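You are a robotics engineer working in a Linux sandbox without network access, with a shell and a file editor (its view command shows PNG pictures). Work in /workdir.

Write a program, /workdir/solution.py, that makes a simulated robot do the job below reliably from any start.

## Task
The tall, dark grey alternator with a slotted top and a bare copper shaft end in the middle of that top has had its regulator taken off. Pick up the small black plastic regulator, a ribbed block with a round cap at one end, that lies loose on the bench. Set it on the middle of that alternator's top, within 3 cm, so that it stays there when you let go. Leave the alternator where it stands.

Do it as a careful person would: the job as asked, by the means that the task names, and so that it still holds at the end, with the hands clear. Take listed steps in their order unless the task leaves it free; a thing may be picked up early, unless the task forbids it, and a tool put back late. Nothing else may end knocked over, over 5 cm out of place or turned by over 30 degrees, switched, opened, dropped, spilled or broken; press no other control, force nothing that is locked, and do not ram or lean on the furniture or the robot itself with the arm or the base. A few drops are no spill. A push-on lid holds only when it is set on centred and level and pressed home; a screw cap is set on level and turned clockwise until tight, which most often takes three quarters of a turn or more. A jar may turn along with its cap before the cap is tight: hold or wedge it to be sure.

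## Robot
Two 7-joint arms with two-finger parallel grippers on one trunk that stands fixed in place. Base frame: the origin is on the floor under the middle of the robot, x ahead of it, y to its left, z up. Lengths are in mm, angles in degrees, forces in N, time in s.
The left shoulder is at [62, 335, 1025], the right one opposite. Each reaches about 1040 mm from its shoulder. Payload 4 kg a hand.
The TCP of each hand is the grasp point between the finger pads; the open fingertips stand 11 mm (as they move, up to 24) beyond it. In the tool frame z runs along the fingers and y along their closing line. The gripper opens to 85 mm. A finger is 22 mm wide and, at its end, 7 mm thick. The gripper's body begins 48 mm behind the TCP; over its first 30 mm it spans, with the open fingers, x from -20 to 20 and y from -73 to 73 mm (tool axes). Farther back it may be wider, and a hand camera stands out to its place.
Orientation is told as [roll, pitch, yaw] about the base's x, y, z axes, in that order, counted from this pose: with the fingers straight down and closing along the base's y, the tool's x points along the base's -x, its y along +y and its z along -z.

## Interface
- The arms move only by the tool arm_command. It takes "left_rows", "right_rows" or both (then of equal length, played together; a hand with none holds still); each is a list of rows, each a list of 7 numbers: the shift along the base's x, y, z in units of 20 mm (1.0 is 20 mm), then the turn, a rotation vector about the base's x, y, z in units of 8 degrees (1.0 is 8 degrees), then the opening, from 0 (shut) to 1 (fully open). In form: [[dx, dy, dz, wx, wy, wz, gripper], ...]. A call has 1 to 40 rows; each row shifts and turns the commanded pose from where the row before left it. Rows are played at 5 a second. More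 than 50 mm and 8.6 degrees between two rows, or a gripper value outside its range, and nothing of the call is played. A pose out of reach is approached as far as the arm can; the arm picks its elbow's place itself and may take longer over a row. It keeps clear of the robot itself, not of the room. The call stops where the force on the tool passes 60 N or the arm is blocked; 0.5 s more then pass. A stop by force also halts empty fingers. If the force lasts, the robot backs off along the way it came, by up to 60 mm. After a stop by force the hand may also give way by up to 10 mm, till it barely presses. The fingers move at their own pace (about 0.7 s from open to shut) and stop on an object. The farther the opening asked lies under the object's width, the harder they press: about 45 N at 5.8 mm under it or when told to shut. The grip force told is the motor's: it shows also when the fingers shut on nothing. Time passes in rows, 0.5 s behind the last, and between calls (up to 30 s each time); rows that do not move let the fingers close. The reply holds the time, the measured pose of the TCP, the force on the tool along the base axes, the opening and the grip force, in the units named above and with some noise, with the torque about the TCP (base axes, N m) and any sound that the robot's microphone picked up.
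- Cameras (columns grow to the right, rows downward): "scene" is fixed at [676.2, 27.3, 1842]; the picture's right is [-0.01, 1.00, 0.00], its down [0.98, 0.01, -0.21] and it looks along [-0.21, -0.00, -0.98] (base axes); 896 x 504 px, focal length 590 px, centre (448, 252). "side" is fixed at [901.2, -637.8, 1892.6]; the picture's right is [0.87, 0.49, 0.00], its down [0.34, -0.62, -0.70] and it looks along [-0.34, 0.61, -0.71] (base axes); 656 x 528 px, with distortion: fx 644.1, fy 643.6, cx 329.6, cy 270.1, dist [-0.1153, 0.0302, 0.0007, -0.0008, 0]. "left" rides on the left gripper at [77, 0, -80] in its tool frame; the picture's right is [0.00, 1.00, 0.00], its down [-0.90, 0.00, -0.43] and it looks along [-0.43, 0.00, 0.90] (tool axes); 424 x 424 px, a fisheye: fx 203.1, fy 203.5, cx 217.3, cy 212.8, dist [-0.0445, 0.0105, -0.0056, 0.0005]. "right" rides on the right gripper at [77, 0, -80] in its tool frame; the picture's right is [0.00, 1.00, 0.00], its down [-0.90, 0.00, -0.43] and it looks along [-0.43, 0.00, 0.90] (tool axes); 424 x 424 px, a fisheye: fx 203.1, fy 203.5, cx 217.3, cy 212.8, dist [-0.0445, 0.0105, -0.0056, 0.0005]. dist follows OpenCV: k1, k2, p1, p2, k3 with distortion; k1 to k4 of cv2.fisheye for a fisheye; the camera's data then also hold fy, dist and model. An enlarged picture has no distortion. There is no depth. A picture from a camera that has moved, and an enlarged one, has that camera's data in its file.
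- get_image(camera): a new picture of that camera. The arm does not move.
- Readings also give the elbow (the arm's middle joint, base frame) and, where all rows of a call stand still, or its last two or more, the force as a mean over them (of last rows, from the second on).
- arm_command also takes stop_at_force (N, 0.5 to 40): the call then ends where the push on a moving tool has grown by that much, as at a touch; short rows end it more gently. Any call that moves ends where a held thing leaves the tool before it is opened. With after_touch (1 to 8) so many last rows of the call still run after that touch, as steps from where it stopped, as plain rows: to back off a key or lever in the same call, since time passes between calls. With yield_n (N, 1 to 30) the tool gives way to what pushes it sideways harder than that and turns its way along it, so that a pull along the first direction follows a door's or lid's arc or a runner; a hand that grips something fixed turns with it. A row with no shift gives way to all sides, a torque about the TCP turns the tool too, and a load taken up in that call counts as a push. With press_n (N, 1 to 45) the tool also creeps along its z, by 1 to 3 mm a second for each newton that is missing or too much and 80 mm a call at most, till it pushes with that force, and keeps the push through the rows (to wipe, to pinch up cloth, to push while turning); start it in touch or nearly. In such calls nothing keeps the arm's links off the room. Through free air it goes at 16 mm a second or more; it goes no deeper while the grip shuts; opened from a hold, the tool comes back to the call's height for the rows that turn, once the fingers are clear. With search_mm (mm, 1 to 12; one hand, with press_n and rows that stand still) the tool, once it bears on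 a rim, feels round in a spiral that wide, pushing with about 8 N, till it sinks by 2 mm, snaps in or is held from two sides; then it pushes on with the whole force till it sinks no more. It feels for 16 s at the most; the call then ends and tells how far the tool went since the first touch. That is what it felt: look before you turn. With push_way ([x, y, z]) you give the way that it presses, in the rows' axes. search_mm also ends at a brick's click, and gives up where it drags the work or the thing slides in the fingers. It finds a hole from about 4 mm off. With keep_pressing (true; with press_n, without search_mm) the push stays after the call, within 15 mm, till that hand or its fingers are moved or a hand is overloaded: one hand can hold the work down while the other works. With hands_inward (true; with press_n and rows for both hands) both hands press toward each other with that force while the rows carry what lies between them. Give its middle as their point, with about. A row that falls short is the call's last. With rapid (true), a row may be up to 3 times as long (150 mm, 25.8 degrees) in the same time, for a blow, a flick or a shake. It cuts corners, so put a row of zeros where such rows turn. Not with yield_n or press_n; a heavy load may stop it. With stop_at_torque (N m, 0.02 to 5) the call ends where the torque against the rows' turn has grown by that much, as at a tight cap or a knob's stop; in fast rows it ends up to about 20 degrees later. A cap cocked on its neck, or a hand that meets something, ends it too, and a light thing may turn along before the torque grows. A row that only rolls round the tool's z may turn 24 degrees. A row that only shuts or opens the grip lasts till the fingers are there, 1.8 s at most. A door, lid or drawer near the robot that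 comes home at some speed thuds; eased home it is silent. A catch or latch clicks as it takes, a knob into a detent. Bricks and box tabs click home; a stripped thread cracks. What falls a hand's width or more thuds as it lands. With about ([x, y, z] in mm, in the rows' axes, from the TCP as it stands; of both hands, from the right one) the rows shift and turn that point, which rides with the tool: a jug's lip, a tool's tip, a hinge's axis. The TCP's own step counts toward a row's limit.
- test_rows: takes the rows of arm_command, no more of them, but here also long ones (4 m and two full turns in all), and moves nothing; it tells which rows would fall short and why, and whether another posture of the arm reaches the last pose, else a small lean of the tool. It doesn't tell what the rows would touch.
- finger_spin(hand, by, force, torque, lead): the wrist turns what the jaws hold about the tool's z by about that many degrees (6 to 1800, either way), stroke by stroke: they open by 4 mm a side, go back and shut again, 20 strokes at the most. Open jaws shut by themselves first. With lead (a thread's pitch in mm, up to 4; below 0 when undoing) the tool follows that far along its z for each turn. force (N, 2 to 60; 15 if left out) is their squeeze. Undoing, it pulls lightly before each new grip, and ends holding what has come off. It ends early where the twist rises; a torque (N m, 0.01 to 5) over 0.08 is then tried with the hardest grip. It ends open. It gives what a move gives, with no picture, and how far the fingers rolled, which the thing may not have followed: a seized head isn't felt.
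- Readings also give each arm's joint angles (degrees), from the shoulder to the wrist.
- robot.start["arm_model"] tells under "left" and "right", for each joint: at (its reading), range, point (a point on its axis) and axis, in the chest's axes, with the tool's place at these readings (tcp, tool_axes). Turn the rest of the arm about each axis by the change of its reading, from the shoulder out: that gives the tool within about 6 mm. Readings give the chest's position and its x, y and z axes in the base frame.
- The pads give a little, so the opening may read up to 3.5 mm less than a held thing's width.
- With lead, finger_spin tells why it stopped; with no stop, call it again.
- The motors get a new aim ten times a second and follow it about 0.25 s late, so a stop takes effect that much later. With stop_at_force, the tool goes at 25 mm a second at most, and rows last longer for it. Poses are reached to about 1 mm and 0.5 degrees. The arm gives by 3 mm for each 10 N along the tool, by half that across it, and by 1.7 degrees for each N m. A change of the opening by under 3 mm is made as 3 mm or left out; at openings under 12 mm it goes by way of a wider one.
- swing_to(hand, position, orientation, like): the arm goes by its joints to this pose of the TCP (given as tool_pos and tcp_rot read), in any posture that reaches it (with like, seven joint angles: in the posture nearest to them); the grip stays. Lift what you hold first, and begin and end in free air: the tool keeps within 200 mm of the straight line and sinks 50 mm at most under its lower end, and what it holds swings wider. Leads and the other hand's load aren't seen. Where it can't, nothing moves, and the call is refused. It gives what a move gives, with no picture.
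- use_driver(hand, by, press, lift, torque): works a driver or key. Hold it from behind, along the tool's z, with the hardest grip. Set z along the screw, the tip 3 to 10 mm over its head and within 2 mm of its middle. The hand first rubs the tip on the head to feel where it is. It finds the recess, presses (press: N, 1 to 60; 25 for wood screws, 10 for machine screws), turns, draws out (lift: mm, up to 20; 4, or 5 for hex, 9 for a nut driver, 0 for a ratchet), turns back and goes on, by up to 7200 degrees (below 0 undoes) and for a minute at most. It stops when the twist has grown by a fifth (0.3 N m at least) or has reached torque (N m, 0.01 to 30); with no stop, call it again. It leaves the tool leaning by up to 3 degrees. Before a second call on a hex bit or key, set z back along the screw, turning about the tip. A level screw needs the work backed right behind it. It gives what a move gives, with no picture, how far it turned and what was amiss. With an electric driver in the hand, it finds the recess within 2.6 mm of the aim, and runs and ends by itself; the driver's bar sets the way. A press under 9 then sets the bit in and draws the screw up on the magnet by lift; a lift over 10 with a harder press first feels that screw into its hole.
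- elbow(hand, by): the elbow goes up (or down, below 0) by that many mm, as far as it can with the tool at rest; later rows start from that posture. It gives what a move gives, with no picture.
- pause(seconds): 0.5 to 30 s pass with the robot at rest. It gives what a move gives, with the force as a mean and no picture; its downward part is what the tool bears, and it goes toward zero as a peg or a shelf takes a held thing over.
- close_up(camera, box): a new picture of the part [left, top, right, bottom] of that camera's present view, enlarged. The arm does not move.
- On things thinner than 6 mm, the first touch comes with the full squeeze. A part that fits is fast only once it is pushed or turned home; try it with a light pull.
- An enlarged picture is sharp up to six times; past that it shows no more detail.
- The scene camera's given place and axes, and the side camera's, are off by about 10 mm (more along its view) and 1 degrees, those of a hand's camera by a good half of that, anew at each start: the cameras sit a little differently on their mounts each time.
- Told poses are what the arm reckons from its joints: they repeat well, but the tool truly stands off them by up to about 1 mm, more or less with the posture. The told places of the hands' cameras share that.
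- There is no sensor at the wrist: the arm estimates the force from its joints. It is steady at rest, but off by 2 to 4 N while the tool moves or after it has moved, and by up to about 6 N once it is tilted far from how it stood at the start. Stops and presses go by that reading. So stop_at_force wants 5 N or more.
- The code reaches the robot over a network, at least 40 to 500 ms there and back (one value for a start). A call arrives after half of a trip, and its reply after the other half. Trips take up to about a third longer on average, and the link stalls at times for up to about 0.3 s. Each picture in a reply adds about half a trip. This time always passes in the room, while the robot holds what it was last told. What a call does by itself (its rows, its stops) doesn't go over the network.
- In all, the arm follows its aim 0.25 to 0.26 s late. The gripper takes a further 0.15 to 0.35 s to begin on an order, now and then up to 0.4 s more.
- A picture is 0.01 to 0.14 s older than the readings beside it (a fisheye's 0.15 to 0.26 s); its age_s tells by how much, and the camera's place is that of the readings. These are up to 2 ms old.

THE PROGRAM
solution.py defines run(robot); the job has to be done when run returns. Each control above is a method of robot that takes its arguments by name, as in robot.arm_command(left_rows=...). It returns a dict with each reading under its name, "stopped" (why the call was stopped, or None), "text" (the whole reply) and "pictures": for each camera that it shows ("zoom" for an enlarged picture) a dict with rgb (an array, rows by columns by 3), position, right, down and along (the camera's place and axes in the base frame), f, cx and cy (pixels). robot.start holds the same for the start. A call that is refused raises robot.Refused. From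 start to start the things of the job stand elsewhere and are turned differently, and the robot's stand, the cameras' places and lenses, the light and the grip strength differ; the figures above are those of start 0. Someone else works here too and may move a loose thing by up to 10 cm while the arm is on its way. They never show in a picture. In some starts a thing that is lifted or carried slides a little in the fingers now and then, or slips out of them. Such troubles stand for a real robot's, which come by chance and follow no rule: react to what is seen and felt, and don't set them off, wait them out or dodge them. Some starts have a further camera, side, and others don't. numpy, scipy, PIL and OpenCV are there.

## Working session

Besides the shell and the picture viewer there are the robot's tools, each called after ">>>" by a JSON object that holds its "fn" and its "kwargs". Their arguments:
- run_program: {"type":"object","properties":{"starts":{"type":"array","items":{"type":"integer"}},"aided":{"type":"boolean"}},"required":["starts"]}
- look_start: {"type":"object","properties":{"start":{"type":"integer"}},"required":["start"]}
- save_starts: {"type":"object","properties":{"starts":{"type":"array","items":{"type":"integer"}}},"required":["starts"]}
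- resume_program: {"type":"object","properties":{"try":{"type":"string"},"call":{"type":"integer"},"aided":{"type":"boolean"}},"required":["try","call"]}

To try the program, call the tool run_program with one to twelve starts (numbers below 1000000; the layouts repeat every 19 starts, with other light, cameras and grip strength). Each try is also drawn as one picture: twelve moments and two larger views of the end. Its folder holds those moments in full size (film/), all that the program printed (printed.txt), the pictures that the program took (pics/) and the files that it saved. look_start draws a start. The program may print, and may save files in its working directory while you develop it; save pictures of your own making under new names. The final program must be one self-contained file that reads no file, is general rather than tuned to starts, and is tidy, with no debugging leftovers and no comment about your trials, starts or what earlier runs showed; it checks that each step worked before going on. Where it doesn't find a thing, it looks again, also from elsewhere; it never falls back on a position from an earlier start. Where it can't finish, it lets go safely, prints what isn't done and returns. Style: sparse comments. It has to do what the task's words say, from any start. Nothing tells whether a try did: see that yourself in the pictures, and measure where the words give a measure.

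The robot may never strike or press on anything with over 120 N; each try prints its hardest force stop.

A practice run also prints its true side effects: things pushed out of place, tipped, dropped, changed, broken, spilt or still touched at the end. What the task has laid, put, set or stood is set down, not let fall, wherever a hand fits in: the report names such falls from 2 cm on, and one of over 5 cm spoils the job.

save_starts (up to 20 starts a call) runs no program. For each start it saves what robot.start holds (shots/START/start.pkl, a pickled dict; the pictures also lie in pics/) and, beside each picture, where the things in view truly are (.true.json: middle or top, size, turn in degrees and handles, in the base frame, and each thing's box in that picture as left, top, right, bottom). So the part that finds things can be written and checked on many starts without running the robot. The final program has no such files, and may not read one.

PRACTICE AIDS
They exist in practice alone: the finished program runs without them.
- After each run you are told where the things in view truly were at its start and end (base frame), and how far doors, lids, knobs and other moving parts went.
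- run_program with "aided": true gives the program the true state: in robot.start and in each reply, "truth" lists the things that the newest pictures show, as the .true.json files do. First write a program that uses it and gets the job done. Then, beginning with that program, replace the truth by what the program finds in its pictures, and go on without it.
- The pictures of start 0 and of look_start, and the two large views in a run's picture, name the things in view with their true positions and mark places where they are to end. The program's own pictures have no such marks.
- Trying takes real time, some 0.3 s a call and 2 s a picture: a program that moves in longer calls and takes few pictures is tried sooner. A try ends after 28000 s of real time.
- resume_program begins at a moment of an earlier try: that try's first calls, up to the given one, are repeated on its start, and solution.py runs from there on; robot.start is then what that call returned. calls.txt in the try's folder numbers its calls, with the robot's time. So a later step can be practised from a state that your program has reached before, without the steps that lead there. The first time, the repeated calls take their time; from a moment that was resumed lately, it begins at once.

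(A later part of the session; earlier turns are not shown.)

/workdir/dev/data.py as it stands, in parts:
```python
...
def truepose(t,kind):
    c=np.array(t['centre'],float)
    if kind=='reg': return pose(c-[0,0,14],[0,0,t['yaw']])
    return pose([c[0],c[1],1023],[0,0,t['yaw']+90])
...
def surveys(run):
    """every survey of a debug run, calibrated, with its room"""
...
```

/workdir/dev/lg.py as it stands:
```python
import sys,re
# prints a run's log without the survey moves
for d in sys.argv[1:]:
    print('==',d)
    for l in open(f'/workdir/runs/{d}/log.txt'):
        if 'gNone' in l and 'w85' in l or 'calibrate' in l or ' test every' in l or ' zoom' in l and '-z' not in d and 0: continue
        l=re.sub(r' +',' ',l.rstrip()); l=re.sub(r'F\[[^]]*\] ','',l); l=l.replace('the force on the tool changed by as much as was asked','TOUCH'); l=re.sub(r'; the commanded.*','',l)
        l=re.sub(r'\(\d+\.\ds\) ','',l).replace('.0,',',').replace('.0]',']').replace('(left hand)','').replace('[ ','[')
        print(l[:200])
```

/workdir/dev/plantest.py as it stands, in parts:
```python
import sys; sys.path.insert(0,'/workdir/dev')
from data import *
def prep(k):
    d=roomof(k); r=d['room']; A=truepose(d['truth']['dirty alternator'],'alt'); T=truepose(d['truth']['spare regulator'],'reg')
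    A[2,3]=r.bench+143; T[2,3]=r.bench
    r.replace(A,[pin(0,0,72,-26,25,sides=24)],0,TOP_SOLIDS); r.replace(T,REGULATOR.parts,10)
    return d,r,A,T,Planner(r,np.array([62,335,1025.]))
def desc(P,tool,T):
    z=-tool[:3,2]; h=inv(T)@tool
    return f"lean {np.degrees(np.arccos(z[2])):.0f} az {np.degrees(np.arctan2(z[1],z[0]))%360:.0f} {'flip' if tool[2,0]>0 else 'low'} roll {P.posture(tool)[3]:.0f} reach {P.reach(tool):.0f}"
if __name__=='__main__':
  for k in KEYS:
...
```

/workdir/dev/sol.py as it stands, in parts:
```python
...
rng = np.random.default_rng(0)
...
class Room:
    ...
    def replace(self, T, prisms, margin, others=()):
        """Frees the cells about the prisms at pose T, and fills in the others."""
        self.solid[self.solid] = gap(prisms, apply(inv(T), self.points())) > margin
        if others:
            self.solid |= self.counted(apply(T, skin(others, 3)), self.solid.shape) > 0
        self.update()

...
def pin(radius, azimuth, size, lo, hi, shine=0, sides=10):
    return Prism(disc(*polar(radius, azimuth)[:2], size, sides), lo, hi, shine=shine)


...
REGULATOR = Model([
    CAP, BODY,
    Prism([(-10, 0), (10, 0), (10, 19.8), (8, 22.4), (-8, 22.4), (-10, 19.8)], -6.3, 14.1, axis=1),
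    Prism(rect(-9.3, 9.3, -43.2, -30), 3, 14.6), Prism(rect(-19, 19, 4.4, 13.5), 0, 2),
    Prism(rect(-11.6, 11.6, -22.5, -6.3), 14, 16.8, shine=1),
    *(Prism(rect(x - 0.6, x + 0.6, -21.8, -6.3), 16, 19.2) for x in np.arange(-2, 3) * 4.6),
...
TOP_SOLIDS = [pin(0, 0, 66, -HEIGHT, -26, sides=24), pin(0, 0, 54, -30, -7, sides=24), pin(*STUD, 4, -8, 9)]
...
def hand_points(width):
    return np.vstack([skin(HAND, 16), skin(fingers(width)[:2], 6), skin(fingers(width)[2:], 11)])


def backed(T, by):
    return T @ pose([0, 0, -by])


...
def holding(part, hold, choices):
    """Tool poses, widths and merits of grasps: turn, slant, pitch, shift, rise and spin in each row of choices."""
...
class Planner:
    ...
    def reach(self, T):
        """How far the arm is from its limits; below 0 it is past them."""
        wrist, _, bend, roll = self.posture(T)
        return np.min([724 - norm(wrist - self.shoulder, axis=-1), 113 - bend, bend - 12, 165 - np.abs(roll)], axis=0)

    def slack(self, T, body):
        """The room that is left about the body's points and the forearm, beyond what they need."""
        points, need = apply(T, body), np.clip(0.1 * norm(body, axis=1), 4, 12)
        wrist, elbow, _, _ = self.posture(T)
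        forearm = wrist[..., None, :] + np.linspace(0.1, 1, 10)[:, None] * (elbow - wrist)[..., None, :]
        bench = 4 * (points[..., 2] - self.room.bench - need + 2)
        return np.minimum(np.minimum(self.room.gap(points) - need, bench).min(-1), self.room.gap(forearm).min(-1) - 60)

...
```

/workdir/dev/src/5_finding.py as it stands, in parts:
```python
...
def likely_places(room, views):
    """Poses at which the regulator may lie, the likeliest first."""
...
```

>>> {"fn": "run_program", "kwargs": {"starts": [2,5,18,12,13,15], "aided": true}}

```text
start 2: the program ran to its end; ended at 171 s after 79 calls; force stops 0; side effects: none; picture: runs/018_start2/film.png
truly, at the start (base frame, mm): spare regulator middle [699.0, 95.0, 894.0], turned -178.0 degrees; dirty alternator middle [675.0, -58.0, 956.0], turned -78.0 degrees; red test probe middle [584.0, 51.0, 885.0], turned -22.0 degrees; red test lead middle [551.0, 85.0, 831.0]; black test probe middle [619.0, -11.0, 885.0], turned -26.0 degrees; cross bit middle [613.0, 310.0, 890.0], turned -103.0 degrees; cross bit middle [613.0, 324.0, 890.0], turned -105.0 degrees; red tool tin middle [621.0, 312.0, 892.0], turned -19.0 degrees; black test lead middle [551.0, 54.0, 806.0]; flat bit middle [652.0, 296.0, 890.0], turned -114.0 degrees; hand impact driver middle [659.0, -314.0, 895.0], turned -75.0 degrees
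truly, at the end (base frame, mm): spare regulator middle [679.0, -60.0, 1037.0], turned -139.0 degrees; dirty alternator middle [675.0, -58.0, 956.0], turned -78.0 degrees; cordless impact wrench middle [819.0, 43.0, 1013.0], turned 105.0 degrees; wrench socket middle [787.0, 163.0, 1070.0], turned to 0.0 degrees (shut 0.0, open 360.0); black test probe middle [619.0, -11.0, 885.0], turned -26.0 degrees; red test probe middle [584.0, 51.0, 885.0], turned -22.0 degrees; vented cover middle [789.0, -105.0, 891.0], turned -82.0 degrees; battery release button middle [811.0, 74.0, 914.0], slid to -0.0 (shut 0.0, open 2.0); wrench battery middle [824.0, 26.0, 901.0], turned 105.0 degrees; small nut middle [804.0, -40.0, 882.0], turned -90.0 degrees; multimeter dial middle [703.0, 212.0, 915.0], turned to 0.0 degrees (shut -100.0, open 100.0); red test lead middle [551.0, 85.0, 831.0]; digital multimeter middle [712.0, 213.0, 901.0], turned -86.0 degrees; yellow hold button middle [728.0, 234.0, 912.0], slid to -0.0 (shut 0.0, open 2.0); claw rotor middle [951.0, -43.0, 944.0], turned -120.0 degrees; black test lead middle [551.0, 54.0, 806.0]
truly, parts that move: wrench trigger slides from 0 (shut) to 7 (open) mm: -0 at the start, -0 to -0 on the way, -0 at the end; wrench socket turns from 0 (shut) to 360 (open) degrees: 0 at the start, 0 to 0 on the way, 0 at the end; battery release button slides from 0 (shut) to 2 (open) mm: -0 at the start, -0 to -0 on the way, -0 at the end; multimeter dial turns from -100 (shut) to 100 (open) degrees: 0 at the start, 0 to 0 on the way, 0 at the end; yellow hold button slides from 0 (shut) to 2 (open) mm: -0 at the start, -0 to -0 on the way, -0 at the end; red spray button slides from 0 (shut) to 2 (open) mm: -0 at the start, -0 to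 -0 on the way, -0 at the end; red tin lid turns from 0 (shut) to 180 (open) degrees: 180 at the start, 180 to 180 on the way, 180 at the end
Done: the regulator rests on the alternator, 5 mm from the middle.

start 5: the program ran to its end; ended at 703 s after 273 calls; force stops 0; side effects: none; picture: runs/018_start5/film.png
truly, at the start (base frame, mm): spare regulator middle [744.0, 110.0, 894.0], turned -162.0 degrees; dirty alternator middle [725.0, -58.0, 956.0], turned -78.0 degrees; red test probe middle [634.0, 51.0, 885.0], turned -22.0 degrees; black test probe middle [669.0, -11.0, 885.0], turned -26.0 degrees
truly, at the end (base frame, mm): spare regulator middle [707.0, 112.0, 894.0], turned -46.0 degrees; dirty alternator middle [725.0, -58.0, 956.0], turned -78.0 degrees; red test probe middle [634.0, 51.0, 885.0], turned -22.0 degrees; multimeter dial middle [753.0, 212.0, 915.0], turned to 0.0 degrees (shut -100.0, open 100.0); black test probe middle [669.0, -11.0, 885.0], turned -26.0 degrees; digital multimeter middle [762.0, 213.0, 901.0], turned -86.0 degrees; red test lead middle [601.0, 85.0, 831.0]; black test lead middle [601.0, 54.0, 806.0]; wrench trigger middle [866.0, 54.0, 1020.0], slid to -0.0 (shut 0.0, open 7.0); wrench socket middle [837.0, 163.0, 1070.0], turned to 0.0 degrees (shut 0.0, open 360.0); wrench battery middle [874.0, 26.0, 901.0], turned 105.0 degrees; cordless impact wrench middle [869.0, 43.0, 1013.0], turned 105.0 degrees; flat bit middle [702.0, 296.0, 890.0], turned -114.0 degrees; flat bit middle [701.0, 307.0, 890.0], turned -117.0 degrees; cross bit middle [663.0, 310.0, 890.0], turned -103.0 degrees; red tool tin middle [671.0, 312.0, 892.0], turned -19.0 degrees
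truly, parts that move: wrench socket turns from 0 (shut) to 360 (open) degrees: 0 at the start, 0 to 0 on the way, 0 at the end; multimeter dial turns from -100 (shut) to 100 (open) degrees: 0 at the start, 0 to 0 on the way, 0 at the end; wrench trigger slides from 0 (shut) to 7 (open) mm: -0 at the start, -0 to -0 on the way, -0 at the end; red spray button slides from 0 (shut) to 2 (open) mm: -0 at the start, -0 to -0 on the way, -0 at the end; red tin lid turns from 0 (shut) to 180 (open) degrees: 180 at the start, 180 to 180 on the way, 180 at the end; battery release button slides from 0 (shut) to 2 (open) mm: -0 at the start, -0 to -0 on the way, -0 at the end; yellow hold button slides from 0 (shut) to 2 (open) mm: -0 at the start, -0 to -0 on the way, -0 at the end
Not yet: the regulator had to be set down for a new grasp.
Not yet: the regulator had to be set down for a new grasp.
Not yet: the regulator had to be set down for a new grasp.
Not yet: the regulator had to be set down for a new grasp.
Not done: the regulator is not known to rest on the middle of the alternator.

start 18: the program ran to its end; ended at 716 s after 330 calls; force stops 0; side effects: regulator spare is still touched; picture: runs/018_start18/film.png
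truly, at the start (base frame, mm): spare regulator middle [766.0, 129.0, 894.0], turned 89.0 degrees; dirty alternator middle [625.0, -58.0, 956.0], turned -78.0 degrees; red test probe middle [534.0, 51.0, 885.0], turned -22.0 degrees; red test lead middle [501.0, 85.0, 831.0]; cross bit middle [563.0, 310.0, 890.0], turned -103.0 degrees; black test probe middle [569.0, -11.0, 885.0], turned -26.0 degrees; wrench socket middle [737.0, 163.0, 1070.0], turned to 0.0 degrees (shut 0.0, open 360.0); cross bit middle [563.0, 324.0, 890.0], turned -105.0 degrees; red tool tin middle [571.0, 312.0, 892.0], turned -19.0 degrees; multimeter dial middle [653.0, 212.0, 915.0], turned to 0.0 degrees (shut -100.0, open 100.0); flat bit middle [602.0, 296.0, 890.0], turned -114.0 degrees; black test lead middle [501.0, 54.0, 806.0]; flat bit middle [601.0, 307.0, 890.0], turned -117.0 degrees; digital multimeter middle [662.0, 213.0, 901.0], turned -86.0 degrees; red tin lid middle [591.0, 369.0, 892.0], turned to 180.0 degrees (shut 0.0, open 180.0); hand impact driver middle [609.0, -314.0, 895.0], turned -75.0 degrees
truly, at the end (base frame, mm): spare regulator middle [627.0, -57.0, 1037.0], turned 67.0 degrees; dirty alternator middle [625.0, -58.0, 956.0], turned -78.0 degrees; black test probe middle [569.0, -11.0, 885.0], turned -26.0 degrees; wrench direction switch middle [769.0, 33.0, 1038.0], slid to -3.0 (shut -3.0, open 3.0); red test probe middle [534.0, 51.0, 885.0], turned -22.0 degrees; cordless impact wrench middle [769.0, 43.0, 1013.0], turned 105.0 degrees; vented cover middle [739.0, -105.0, 891.0], turned -82.0 degrees; small nut middle [754.0, -40.0, 882.0], turned -90.0 degrees; wrench socket middle [737.0, 163.0, 1070.0], turned to 0.0 degrees (shut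 0.0, open 360.0); wrench battery middle [774.0, 26.0, 901.0], turned 105.0 degrees; battery release button middle [761.0, 74.0, 914.0], slid to -0.0 (shut 0.0, open 2.0); red test lead middle [501.0, 85.0, 831.0]; black test lead middle [501.0, 54.0, 806.0]; multimeter dial middle [653.0, 212.0, 915.0], turned to 0.0 degrees (shut -100.0, open 100.0); digital multimeter middle [662.0, 213.0, 901.0], turned -86.0 degrees; hand impact driver middle [609.0, -314.0, 895.0], turned -75.0 degrees
truly, parts that move: wrench socket turns from 0 (shut) to 360 (open) degrees: 0 at the start, 0 to 0 on the way, 0 at the end; multimeter dial turns from -100 (shut) to 100 (open) degrees: 0 at the start, 0 to 0 on the way, 0 at the end; red tin lid turns from 0 (shut) to 180 (open) degrees: 180 at the start, 180 to 180 on the way, 180 at the end; wrench trigger slides from 0 (shut) to 7 (open) mm: -0 at the start, -0 to -0 on the way, -0 at the end; battery release button slides from 0 (shut) to 2 (open) mm: -0 at the start, -0 to -0 on the way, -0 at the end; red spray button slides from 0 (shut) to 2 (open) mm: -0 at the start, -0 to -0 on the way, -0 at the end; wrench direction switch slides from -3 (shut) to 3 (open) mm: -3 at the start, -3 to -3 on the way, -3 at the end
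Not yet: the regulator did not come to rest on the shaft.
Not yet: the alternator is no longer where it was.
Not yet: the alternator is no longer where it was.
Not yet: the alternator is no longer where it was.
The regulator is still in the fingers: there is no free way for the hand.
Not done: the regulator is not known to rest on the middle of the alternator.

start 12: the program ran to its end; ended at 179 s after 78 calls; force stops 0; side effects: none; picture: runs/018_start12/film.png
truly, at the start (base frame, mm): spare regulator middle [691.0, 60.0, 894.0], turned 10.0 degrees; dirty alternator middle [675.0, -108.0, 956.0], turned -78.0 degrees; red test probe middle [584.0, 1.0, 885.0], turned -22.0 degrees; red tool tin middle [621.0, 262.0, 892.0], turned -19.0 degrees; red test lead middle [551.0, 35.0, 831.0]; black test probe middle [619.0, -61.0, 885.0], turned -26.0 degrees; red tin lid middle [641.0, 319.0, 892.0], turned to 180.0 degrees (shut 0.0, open 180.0); multimeter dial middle [703.0, 162.0, 915.0], turned to 0.0 degrees (shut -100.0, open 100.0)
truly, at the end (base frame, mm): spare regulator middle [677.0, -106.0, 1037.0], turned 45.0 degrees; dirty alternator middle [675.0, -108.0, 956.0], turned -78.0 degrees; wrench socket middle [787.0, 113.0, 1070.0], turned to 0.0 degrees (shut 0.0, open 360.0); cordless impact wrench middle [819.0, -7.0, 1013.0], turned 105.0 degrees; black test probe middle [619.0, -61.0, 885.0], turned -26.0 degrees; red test probe middle [584.0, 1.0, 885.0], turned -22.0 degrees; battery release button middle [811.0, 24.0, 914.0], slid to -0.0 (shut 0.0, open 2.0); multimeter dial middle [703.0, 162.0, 915.0], turned to 0.0 degrees (shut -100.0, open 100.0); wrench battery middle [824.0, -24.0, 901.0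], turned 105.0 degrees; vented cover middle [789.0, -155.0, 891.0], turned -82.0 degrees; small nut middle [804.0, -90.0, 882.0], turned -90.0 degrees; digital multimeter middle [712.0, 163.0, 901.0], turned -86.0 degrees; yellow hold button middle [728.0, 184.0, 912.0], slid to -0.0 (shut 0.0, open 2.0); red test lead middle [551.0, 35.0, 831.0]; red spray button middle [777.0, 334.0, 1079.0], slid to -0.0 (shut 0.0, open 2.0); black test lead middle [551.0, 4.0, 806.0]
truly, parts that move: red tin lid turns from 0 (shut) to 180 (open) degrees: 180 at the start, 180 to 180 on the way, 180 at the end; multimeter dial turns from -100 (shut) to 100 (open) degrees: 0 at the start, 0 to 0 on the way, 0 at the end; wrench socket turns from 0 (shut) to 360 (open) degrees: 0 at the start, 0 to 0 on the way, 0 at the end; wrench trigger slides from 0 (shut) to 7 (open) mm: -0 at the start, -0 to -0 on the way, -0 at the end; battery release button slides from 0 (shut) to 2 (open) mm: -0 at the start, -0 to -0 on the way, -0 at the end; yellow hold button slides from 0 (shut) to 2 (open) mm: -0 at the start, -0 to -0 on the way, -0 at the end; red spray button slides from 0 (shut) to 2 (open) mm: -0 at the start, -0 to -0 on the way, -0 at the end
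Done: the regulator rests on the alternator, 3 mm from the middle.

start 13: the program ran to its end; ended at 167 s after 78 calls; force stops 0; side effects: none; picture: runs/018_start13/film.png
truly, at the start (base frame, mm): spare regulator middle [758.0, 86.0, 894.0], turned 180.0 degrees; dirty alternator middle [725.0, -58.0, 956.0], turned -78.0 degrees; red test probe middle [634.0, 51.0, 885.0], turned -22.0 degrees; red test lead middle [601.0, 85.0, 831.0]
truly, at the end (base frame, mm): spare regulator middle [731.0, -59.0, 1037.0], turned -147.0 degrees; dirty alternator middle [725.0, -58.0, 956.0], turned -78.0 degrees; cordless impact wrench middle [869.0, 43.0, 1013.0], turned 105.0 degrees; wrench trigger middle [866.0, 55.0, 1020.0], slid to -0.0 (shut 0.0, open 7.0); wrench socket middle [837.0, 163.0, 1070.0], turned to 0.0 degrees (shut 0.0, open 360.0); black test probe middle [669.0, -11.0, 885.0], turned -26.0 degrees; red test probe middle [634.0, 51.0, 885.0], turned -22.0 degrees; vented cover middle [839.0, -105.0, 891.0], turned -82.0 degrees; small nut middle [854.0, -40.0, 882.0], turned -90.0 degrees; red test lead middle [601.0, 85.0, 831.0]; wrench battery middle [874.0, 27.0, 901.0], turned 105.0 degrees; multimeter dial middle [753.0, 212.0, 915.0], turned to 0.0 degrees (shut -100.0, open 100.0); black test lead middle [601.0, 54.0, 806.0]; digital multimeter middle [762.0, 213.0, 901.0], turned -86.0 degrees; yellow hold button middle [778.0, 234.0, 912.0], slid to -0.0 (shut 0.0, open 2.0); hand impact driver middle [709.0, -314.0, 895.0], turned -75.0 degrees
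truly, parts that move: wrench socket turns from 0 (shut) to 360 (open) degrees: 0 at the start, 0 to 0 on the way, 0 at the end; multimeter dial turns from -100 (shut) to 100 (open) degrees: 0 at the start, 0 to 0 on the way, 0 at the end; yellow hold button slides from 0 (shut) to 2 (open) mm: -0 at the start, -0 to -0 on the way, -0 at the end; wrench trigger slides from 0 (shut) to 7 (open) mm: -0 at the start, -0 to -0 on the way, -0 at the end; red spray button slides from 0 (shut) to 2 (open) mm: -0 at the start, -0 to -0 on the way, -0 at the end; red tin lid turns from 0 (shut) to 180 (open) degrees: 180 at the start, 180 to 180 on the way, 180 at the end; battery release button slides from 0 (shut) to 2 (open) mm: -0 at the start, -0 to -0 on the way, -0 at the end
Done: the regulator rests on the alternator, 6 mm from the middle.

start 15: the program ran to its end; ended at 188 s after 77 calls; force stops 0; side effects: none; picture: runs/018_start15/film.png
truly, at the start (base frame, mm): spare regulator middle [663.0, 164.0, 894.0], turned -94.0 degrees; dirty alternator middle [625.0, -8.0, 956.0], turned -78.0 degrees; hand impact driver middle [609.0, -264.0, 895.0], turned -75.0 degrees; black test probe middle [569.0, 39.0, 885.0], turned -26.0 degrees; red test probe middle [534.0, 101.0, 885.0], turned -22.0 degrees; red screwdriver middle [615.0, -341.0, 893.0], turned -74.0 degrees
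truly, at the end (base frame, mm): spare regulator middle [631.0, -7.0, 1037.0], turned -89.0 degrees; dirty alternator middle [625.0, -8.0, 956.0], turned -78.0 degrees; cordless impact wrench middle [770.0, 93.0, 1013.0], turned 105.0 degrees; wrench socket middle [737.0, 213.0, 1070.0], turned to 0.0 degrees (shut 0.0, open 360.0); black test probe middle [569.0, 39.0, 885.0], turned -26.0 degrees; red test probe middle [534.0, 101.0, 885.0], turned -22.0 degrees; wrench battery middle [774.0, 76.0, 901.0], turned 105.0 degrees; multimeter dial middle [653.0, 262.0, 915.0], turned to 0.0 degrees (shut -100.0, open 100.0); vented cover middle [739.0, -55.0, 891.0], turned -82.0 degrees; small nut middle [754.0, 10.0, 882.0], turned -90.0 degrees; digital multimeter middle [662.0, 263.0, 901.0], turned -86.0 degrees; red screwdriver middle [615.0, -341.0, 893.0], turned -74.0 degrees; claw rotor middle [901.0, 7.0, 944.0], turned -120.0 degrees; red test lead middle [502.0, 135.0, 831.0]; hand impact driver middle [609.0, -264.0, 895.0], turned -75.0 degrees; red spray button middle [727.0, 434.0, 1079.0], slid to -0.0 (shut 0.0, open 2.0)
truly, parts that move: wrench socket turns from 0 (shut) to 360 (open) degrees: 0 at the start, 0 to 0 on the way, 0 at the end; multimeter dial turns from -100 (shut) to 100 (open) degrees: 0 at the start, 0 to 0 on the way, 0 at the end; red spray button slides from 0 (shut) to 2 (open) mm: -0 at the start, -0 to -0 on the way, -0 at the end; red tin lid turns from 0 (shut) to 180 (open) degrees: 180 at the start, 180 to 180 on the way, 180 at the end; battery release button slides from 0 (shut) to 2 (open) mm: -0 at the start, -0 to -0 on the way, -0 at the end; yellow hold button slides from 0 (shut) to 2 (open) mm: -0 at the start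, -0 to -0 on the way, -0 at the end; wrench direction switch slides from -3 (shut) to 3 (open) mm: -3 at the start, -3 to -3 on the way, -3 at the end; wrench trigger slides from 0 (shut) to 7 (open) mm: -0 at the start, -0 to -0 on the way, -0 at the end
Done: the regulator rests on the alternator, 6 mm from the middle.
```

```bash
cd /workdir && python3 dev/lg.py 018_start5 | grep -v "zoom\|6rows gNone\|route\|^#[0-9]* [0-9.]*s 15rows" | cut -c1-175 | head -52; python3 dev/lg.py 018_start18 | grep -v "zoom\|6rows gNone\|route\|^#[0-9]* [0-9.]*s 15rows" | cut -c1-175 | head -48
```

```text
== 018_start5
 find_alternator bench 881.3 [726.1 -58. 1024. ] rpy [-0. -0. 12.] true [725, -58, 956]
 likely_places [744.4 109.6 890.1]/168 [667.6 -298.8 889.4]/167
#41 92.2s 7rows g15 [668.6 126. 1234.8] lean 25 az 180 low q567 [8, 94, 100] w85.1 | reg [744, 110, 894] yaw -162.0 tilt 0
#42 93.2s 1rows g15 [668.6 126.2 1232.7] lean 25 az 180 low q567 [8, 93, 100] w85.1 | reg [744, 110, 894] yaw -162.0 tilt 0
#46 100.5s 1rows g15 [609.1 69.4 1214.9] lean 33 az 184 low q567 [23, 75, 138] w85.1 | reg [744, 110, 894] yaw -162.0 tilt 0
 identify 2 views score 0.67 [744.4 110.9 894.8] tilt 0 true [[744, 110, 894], -162, 0]
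 picks 12
 w42 [740.3 122.6 908.7] lean 11 az 110 flip roll 62 slack 10.5
 w42 [739.6 124.4 909. ] lean 11 az 108 flip roll 66 slack 12.2
 w42 [740. 123.6 909.1] lean 14 az 111 flip roll 63 slack 9.0
 fit_regulator #54 score 2.04 err [0.1 0.8 0.6] tilt 0/0 yaw -162/-162.0
#55 131.4s 4rows g10 [739.7 121.9 908.2] lean 11 az 109 flip q567 [-15, 81, 65] w64.4 | reg [744, 110, 894] yaw -162.0 tilt 0
 fit_regulator #57 score 1.76 err [0. 0.8 0.9] tilt 0/0 yaw -162/-162.0
#59 137.4s 1rows g15 [739.7 122.1 924.1] lean 11 az 110 flip q567 [-14, 83, 64] w42.0 | reg [744, 111, 909] yaw -162.0 tilt 0
 seat none
 righting [700.7 112.8 909.2] lean 11 az 163 flip merit 1 tilt 0
#61 145.1s 6rows g15 [699.9 112.1 924.6] lean 11 az 163 flip q567 [-18, 66, 9] w41.6 | reg [710, 110, 909] yaw -102.0 tilt 1
#62 147.7s 9rows g5 [702.1 113.2 909.1] lean 11 az 164 flip q567 [-18, 64, 9] w41.6 | reg [712, 111, 894] yaw -101.0 tilt 0
#64 153.1s 3rows g15 [691.4 116.3 961.2] lean 11 az 164 flip q567 [-17, 70, 8] w55.7 | reg [712, 111, 894] yaw -101.0 tilt 0
>> Not yet: the regulator had to be set down for a new grasp.
#68 171.6s 1rows g15 [622.7 -38.7 1226.4] lean 28 az 170 low q567 [18, 95, 154] w55.7 | reg [712, 111, 894] yaw -101.0 tilt 0
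#69 172.6s 1rows g15 [624.3 -38.4 1225.3] lean 28 az 170 low q567 [18, 93, 154] w55.7 | reg [712, 111, 894] yaw -101.0 tilt 0
 find_alternator bench 881.2 [726.2 -58. 1023.9] rpy [-0. -0. 12.1] true [725, -58, 956]
 likely_places [712.9 111. 890.2]/168 [668.3 -300.7 887.1]/168
#110 263.7s 6rows g15 [608.9 89.1 1214.6] lean 33 az 185 low q567 [22, 74, 140] w85.1 | reg [712, 111, 894] yaw -101.0 tilt 0
#114 271.2s 1rows g15 [668.4 144.7 1233.5] lean 25 az 180 low q567 [6, 93, 102] w85.1 | reg [712, 111, 894] yaw -101.0 tilt 0
 identify 2 views score 0.84 [712.4 112.1 894.2] tilt 0 true [[712, 111, 894], -101, 0]
 picks 12
 w29 [745.3 106.8 909.6] lean 11 az 184 low roll 155 slack 13.9
 w42 [700.7 114.2 907.2] lean 2 az 191 flip roll -10 slack 9.9
 w29 [744. 106.8 910.8] lean 14 az 185 low roll 152 slack 13.5
#120 297.8s 9rows g15 [734.2 106.8 963.6] lean 11 az 185 low q567 [8, 79, 154] w51.1 | reg [712, 111, 894] yaw -101.0 tilt 0
 fit_regulator #122 score 2.02 err [1.2 1.2 0.4] tilt 0/0 yaw -101/-101.0
#123 302.9s 4rows g10 [746.4 107. 909.4] lean 11 az 184 low q567 [9, 73, 154] w51.1 | reg [712, 111, 894] yaw -101.0 tilt 0
 fit_regulator #125 score 1.89 err [1.2 1.3 0.8] tilt 0/0 yaw -101/-101.0
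#127 309.1s 1rows g15 [746.8 106.5 925.2] lean 11 az 182 low q567 [9, 75, 154] w27.9 | reg [712, 111, 909] yaw -102.0 tilt 0
 seat none
 righting [734.8 72.2 910.7] lean 11 az 128 low merit 1 tilt 0
#133 334.2s 5rows g15 [734.3 71.2 925.7] lean 12 az 127 low q567 [-45, 83, -136] w27.9 | reg [718, 101, 909] yaw -154.0 tilt 1
#134 elbow 21 -> [390, 186, 1242.9]
#135 339.2s 9rows g5 [735. 72.8 910.2] lean 11 az 128 low q567 [-28, 77, -140] w27.9 | reg [718, 102, 894] yaw -154.0 tilt 0 stopped in row 9 : TOUCH
#137 344.6s 3rows g15 [727.9 81.4 964.2] lean 11 az 128 low q567 [-27, 84, -142] w42.0 | reg [718, 102, 894] yaw -154.0 tilt 0
>> Not yet: the regulator had to be set down for a new grasp.
#143 372.0s 9rows g15 [622.9 -37.6 1224.3] lean 28 az 170 low q567 [32, 94, 150] w42.0 | reg [718, 102, 894] yaw -154.0 tilt 0
#144 373.1s 1rows g15 [624.9 -38.4 1226.4] lean 28 az 171 low q567 [32, 95, 151] w42.0 | reg [718, 102, 894] yaw -154.0 tilt 0
 find_alternator bench 882.7 [726. -57.9 1023.9] rpy [-0. -0. 12.1] true [725, -58, 956]
 likely_places [717. 102. 891.9]/168 [665.6 -298.3 890. ]/168
#185 463.6s 6rows g15 [607.2 129.4 1224.4] lean 33 az 185 low q567 [28, 76, 140] w85.1 | reg [718, 102, 894] yaw -154.0 tilt 0
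#189 471.1s 1rows g15 [668.4 185.7 1243.7] lean 25 az 180 low q567 [16, 92, 102] w85.1 | reg [718, 102, 894] yaw -154.0 tilt 0
 identify 2 views score 0.84 [718.1 103.3 895.3] tilt 1 true [[718, 102, 894], -154, 0]
 picks 12
== 018_start18
 find_alternator bench 880.4 [625.7 -58.6 1024.3] rpy [-0. -0. 12.1] true [625, -58, 956]
 likely_places [765.5 128.4 886.9]/167 [478.1 530.4 890.2]/167 [477.6 439.7 891.5]/167 [581.8 -295.9 889.8]/168
#41 85.0s 7rows g15 [669.7 126.8 1233.2] lean 25 az 181 low q567 [5, 95, 101] w85.2 | reg [766, 129, 894] yaw 89.0 tilt 0
#45 94.7s 7rows g15 [637.7 272.6 1211.8] lean 33 az 172 low q567 [0, 64, 163] w85.2 | reg [766, 129, 894] yaw 89.0 tilt 0
 identify 2 views score 0.82 [765.8 128.7 893.7] tilt 1 true [[766, 129, 894], 89, 0]
 picks 6
 w29 [728.4 128.1 911.9] lean 43 az 183 low roll 104 slack 6.0
 w29 [728.6 128. 910.8] lean 43 az 183 low roll 101 slack 5.7
 w29 [730. 127.9 912.9] lean 45 az 183 low roll 91 slack 5.9
#52 119.0s 3rows g15 [691. 125. 951.9] lean 43 az 183 low q567 [42, 18, 121] w51.1 | reg [766, 129, 894] yaw 89.0 tilt 0
 fit_regulator #54 score 2.00 err [1.1 0.6 0.2] tilt 1/0 yaw 88/89.0
#55 123.7s 4rows g10 [729.8 129.4 912.6] lean 43 az 184 low q567 [43, 15, 120] w51.1 | reg [766, 129, 894] yaw 89.0 tilt 0
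 fit_regulator #57 score 1.97 err [2.9 0.5 -0.3] tilt 1/0 yaw 88/89.0
#59 128.9s 1rows g15 [729.9 129.9 927.6] lean 43 az 184 low q567 [40, 16, 124] w29.3 | reg [766, 130, 909] yaw 87.0 tilt 4
#60 129.8s 1rows g15 [729.2 128.7 928.9] lean 43 az 183 low q567 [40, 16, 124] w29.3 | reg [766, 129, 910] yaw 87.0 tilt 4
 seat [588.4 -47.5 1059. ] lean 43 az 168 low
 fit_regulator #64 score 1.84 err [5.5 -1.9 -0.5] tilt 6/5 yaw 70/71.0
 search alt score 0.38 [625.1 -57.7 1024. ] rpy [-0. -0. 11.7]
 seat [585.8 -46. 1059.2] lean 39 az 166 low
#67 153.1s 2rows g8 [586.2 -46. 1070.8] lean 39 az 166 low q567 [28, 40, 135] w29.3 | reg [620, -55, 1050] yaw 75.0 tilt 2
#68 155.8s 10rows g5 [586.3 -45.8 1057.3] lean 40 az 166 low q567 [29, 37, 133] w29.3 | reg [621, -55, 1037] yaw 74.0 tilt 0 stopped in row 10 : TOUCH
 fit_regulator #70 score 1.14 err [-0.1 0.4 -4.4] tilt 5/0 yaw 83/74.0
 fit_regulator #70 score 1.37 err [-3.5 2. -10.8] tilt 16/0 yaw 76/74.0
 search alt score 0.26 [626.6 -57.9 1023.2] rpy [-0. 0. 11.1]
 balanced False
#73 162.8s 2rows g15 [585.8 -45.6 1087. ] lean 39 az 166 low q567 [27, 42, 136] w29.3 | reg [620, -55, 1067] yaw 74.0 tilt 0
 seat [589.3 -49.8 1057.9] lean 56 az 168 low
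#75 171.5s 12rows g15 [589.6 -49.8 1085.5] lean 56 az 168 low q567 [61, 26, 94] w29.3 | reg [629, -58, 1076] yaw 78.0 tilt 16
 fit_regulator #77 score 1.61 err [-0.4 5. -2.2] tilt 10/16 yaw 87/78.0
 fit_regulator #77 score 1.93 err [6.6 0.6 -0.7] tilt 15/16 yaw 80/78.0
 search alt score 0.42 [627.5 -58.4 1022.1] rpy [-0. -0. 10.5]
 seat [585.9 -60.4 1057.1] lean 42 az 184 low
#81 182.2s 1rows g15 [585.2 -60.3 1084.8] lean 41 az 184 low q567 [35, 55, 116] w29.3 | reg [622, -60, 1066] yaw 89.0 tilt 3
 fit_regulator #83 score 1.33 err [7.1 0.4 -2.4] tilt 4/3 yaw 89/89.0
 search alt score 0.43 [626.6 -57.7 1022.8] rpy [-0. -0. 11.4]
 seat [584.6 -53.3 1058.9] lean 40 az 175 low
#86 188.8s 1rows g8 [585.2 -52.9 1072. ] lean 40 az 175 low q567 [31, 46, 120] w28.8 | reg [621, -56, 1050] yaw 85.0 tilt 3
#87 191.5s 11rows g5 [584.6 -53.5 1059.2] lean 40 az 175 low q567 [32, 45, 119] w28.8 | reg [620, -57, 1038] yaw 85.0 tilt 3 stopped in row 10 : TOUCH
 fit_regulator #89 score 0.73 err [2.9 -0.3 -1. ] tilt 1/3 yaw 84/85.0
 fit_regulator #89 score 1.15 err [-8.2 2.1 -9.8] tilt 17/3 yaw 88/85.0
 fit_regulator #89 score 1.37 err [-11.1 1.6 -16.5] tilt 33/3 yaw 90/85.0
 search alt score 0.42 [626.3 -57.9 1022.9] rpy [-0. -0. 11.2]
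 balanced False
#92 198.5s 2rows g15 [584.7 -53.1 1086.6] lean 40 az 175 low q567 [30, 49, 122] w28.8 | reg [620, -56, 1065] yaw 85.0 tilt 3
 seat [587.5 -62.7 1055.5] lean 72 az 186 low
#95 210.7s 4rows g15 [588.1 -62.5 1083.7] lean 71 az 186 low q567 [77, 47, 66] w28.8 | reg [630, -61, 1083] yaw 91.0 tilt 27
 fit_regulator #97 score 1.02 err [1.7 6.3 -14.1] tilt 13/27 yaw 90/91.0
```

```bash
cd /workdir && python3 dev/looks.py 018_start18:54,57,64,70,77,83,89,97
```

```text
(no output)
```

View /workdir/pics/a.png

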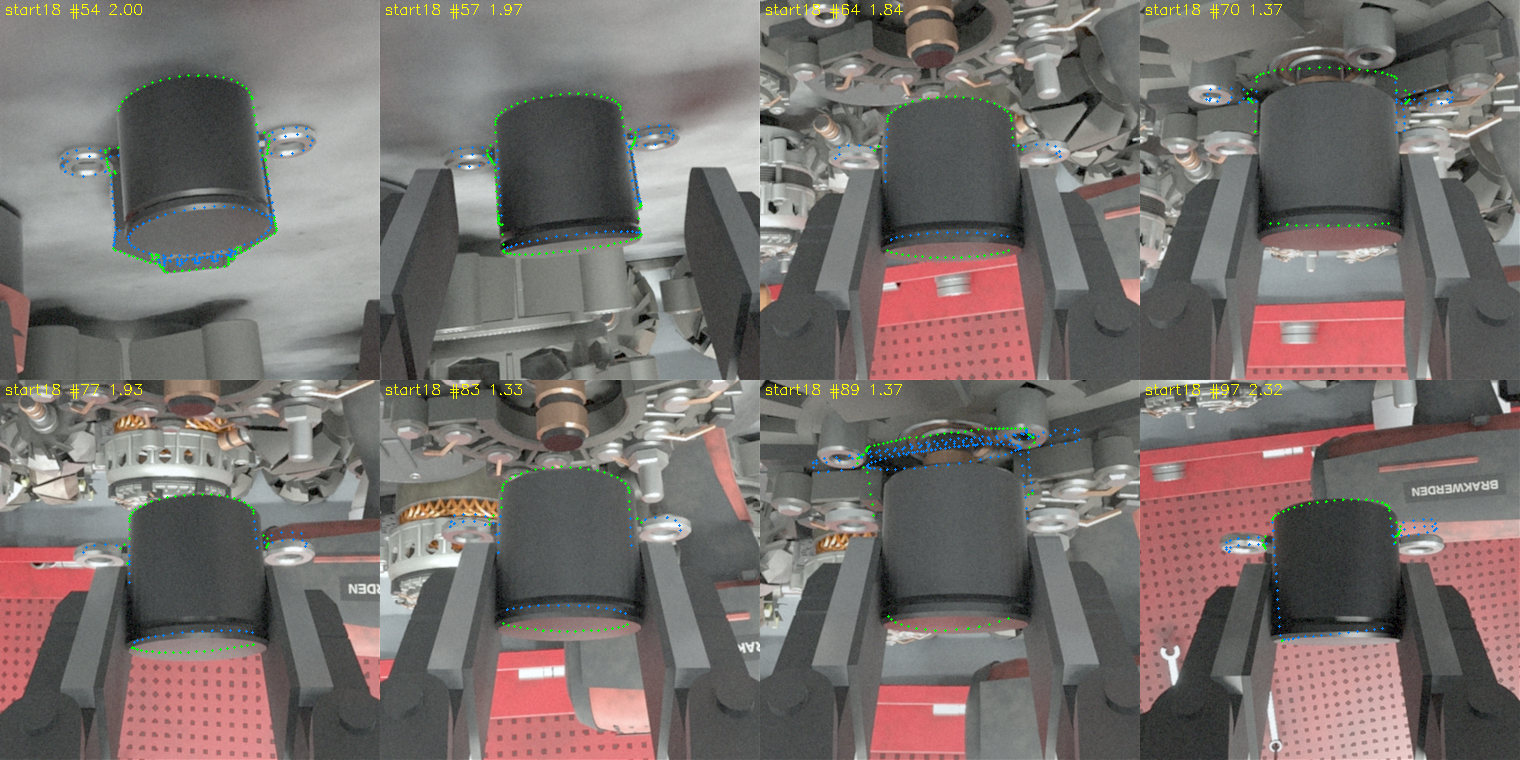

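```bash
cd /workdir && cat > /tmp/t6.py <<'E'
import sys; sys.path.insert(0,'/workdir/dev')
from plantest import *
import sol
def cases():
    s=surveys('013_start8')[0](1); r=s['room']; A=truepose(s['truth']['dirty alternator'],'alt'); T=likely_places(r,s['views'])[0]
    r.replace(A,[pin(0,0,72,-26,25,sides=24)],0,TOP_SOLIDS); r.replace(T,REGULATOR.parts,10); yield 'battery',Planner(r,np.array([62,335,1025.])),A,T
    d,r,A,T,P=prep('o14'); yield '14',P,A,T
    s=surveys('017_start14')[0](0); r=s['room']; A=truepose(s['truth']['dirty alternator'],'alt'); T=truepose(s['truth']['spare regulator'],'reg'); T[2,3]=r.bench
    r.replace(A,[pin(0,0,72,-26,25,sides=24)],0,TOP_SOLIDS); r.replace(T,REGULATOR.parts,10); yield '14b',Planner(r,np.array([62,335,1025.])),A,T
if __name__=='__main__':
  for name,P,A,T in cases():
    for spare,lims in ((22,(50,22)),(14,(50,22)),(14,(90,22)),(14,(90,40))):
      sol.SPARE=spare
      for spin in (0,180):
        def judged(ch):
            tools,w,m=holding(T,1,ch); g=np.isfinite(m)&(P.reach(tools)>-6); tools,ch,m=tools[g],ch[g],m[g]
            b=hand_points(w+spare); s=np.minimum(P.slack(tools,b),P.slack(backed(tools,25),b)); return s,ch,tools,m
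        L=np.array([*lims,180,12,22]); s,ch,tools,m=judged(np.c_[rng.uniform(-1,1,(10000,5))*L,np.full(10000,spin)])
        if not len(s): continue
        for size in (.15,.1,.05,.05,.03,.02):
            best=ch[np.argsort(-s)[:20]]; more=np.repeat(best,20,0); more[:,:5]=np.clip(more[:,:5]+size*rng.normal(size=(len(more),5))*[40,30,60,20,20],-L,L)
            s,ch,tools,m=judged(np.vstack([best,more]))
        i=s.argmax(); print(name,spare,lims,'slack',s[i].round(1),ch[i].round(),desc(P,tools[i],T),'merit',m[i].round())
E
python3 /tmp/t6.py
```

```text
battery 22 (50, 22) slack -12.0 [  -7.   18. -176.    8.    5.    0.] lean 26 az 180 flip roll -82 reach 33 merit -4.0
battery 22 (50, 22) slack -7.8 [  19.   16. -144.    1.   -9.  180.] lean 49 az 191 low roll 64 reach 19 merit -4.0
battery 14 (50, 22) slack -12.0 [  13.    7. -169.    3.   -9.    0.] lean 24 az 198 flip roll -63 reach 46 merit 7.0
battery 14 (50, 22) slack -8.8 [  15.   20. -145.    2.    4.  180.] lean 50 az 189 low roll 54 reach 17 merit -5.0
battery 14 (90, 22) slack -12.0 [   9.   -6. -156.   -3.    7.    0.] lean 37 az 225 flip roll -75 reach 16 merit 6.0
battery 14 (90, 22) slack -10.5 [  11.   22. -148.    1.    0.  180.] lean 48 az 189 low roll 55 reach 16 merit -3.0
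battery 14 (90, 40) slack -12.0 [ -2.   4. 178.   3.  12.   0.] lean 12 az 197 flip roll -67 reach -3 merit 6.0
battery 14 (90, 40) slack -12.0 [   7.    8. -176.    4.  -11.  180.] lean 17 az 193 low roll 117 reach 26 merit 4.0
14 22 (50, 22) slack -0.9 [ 28. -13. -43.  -4.  -5.   0.] lean 45 az 132 low roll -94 reach 30 merit -3.0
14 22 (50, 22) slack -7.4 [ 18. -15. -55.  -3.  -1. 180.] lean 56 az 118 flip roll 110 reach 36 merit -3.0
14 14 (50, 22) slack -0.8 [ 27. -14. -43.  -3.   4.   0.] lean 45 az 131 low roll -92 reach 30 merit -3.0
14 14 (50, 22) slack -2.5 [ 33.   5. -50.   4.  10. 180.] lean 51 az 119 flip roll 74 reach 19 merit 2.0
14 14 (90, 22) slack -1.2 [ 27. -13. -43.  -1.  -5.   0.] lean 45 az 131 low roll -93 reach 31 merit -3.0
14 14 (90, 22) slack -4.1 [ 32.   3. -48.   1. -13. 180.] lean 48 az 119 flip roll 72 reach 15 merit 2.0
14 14 (90, 40) slack -1.0 [ 28. -13. -43.  -2.  -5.   0.] lean 45 az 132 low roll -95 reach 31 merit -2.0
14b 22 (50, 22) slack 0.2 [ 25. -15. -43.  -2.   4.   0.] lean 45 az 131 low roll -92 reach 32 merit -3.0
14b 22 (50, 22) slack -2.0 [ 33.   3. -50.   3. -11. 180.] lean 50 az 120 flip roll 75 reach 24 merit 3.0
14b 14 (50, 22) slack 0.8 [ 25. -15. -43.  -2.  -5.   0.] lean 45 az 131 low roll -91 reach 31 merit -5.0
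14b 14 (50, 22) slack -3.8 [ 32.   2. -50.   3. -11. 180.] lean 50 az 119 flip roll 76 reach 21 merit 4.0
14b 14 (90, 22) slack 0.2 [ 24. -15. -42.  -2.   2.   0.] lean 44 az 131 low roll -92 reach 32 merit -1.0
14b 14 (90, 22) slack -7.5 [ 20. -14. -57.   3.  -3. 180.] lean 58 az 118 flip roll 110 reach 38 merit -1.0
14b 14 (90, 40) slack -0.2 [ 24. -17. -42.  -2.  -3.   0.] lean 45 az 132 low roll -88 reach 30 merit -4.0
14b 14 (90, 40) slack -4.1 [ 32.   3. -51.  -0. -14. 180.] lean 51 az 120 flip roll 77 reach 26 merit 1.0
```

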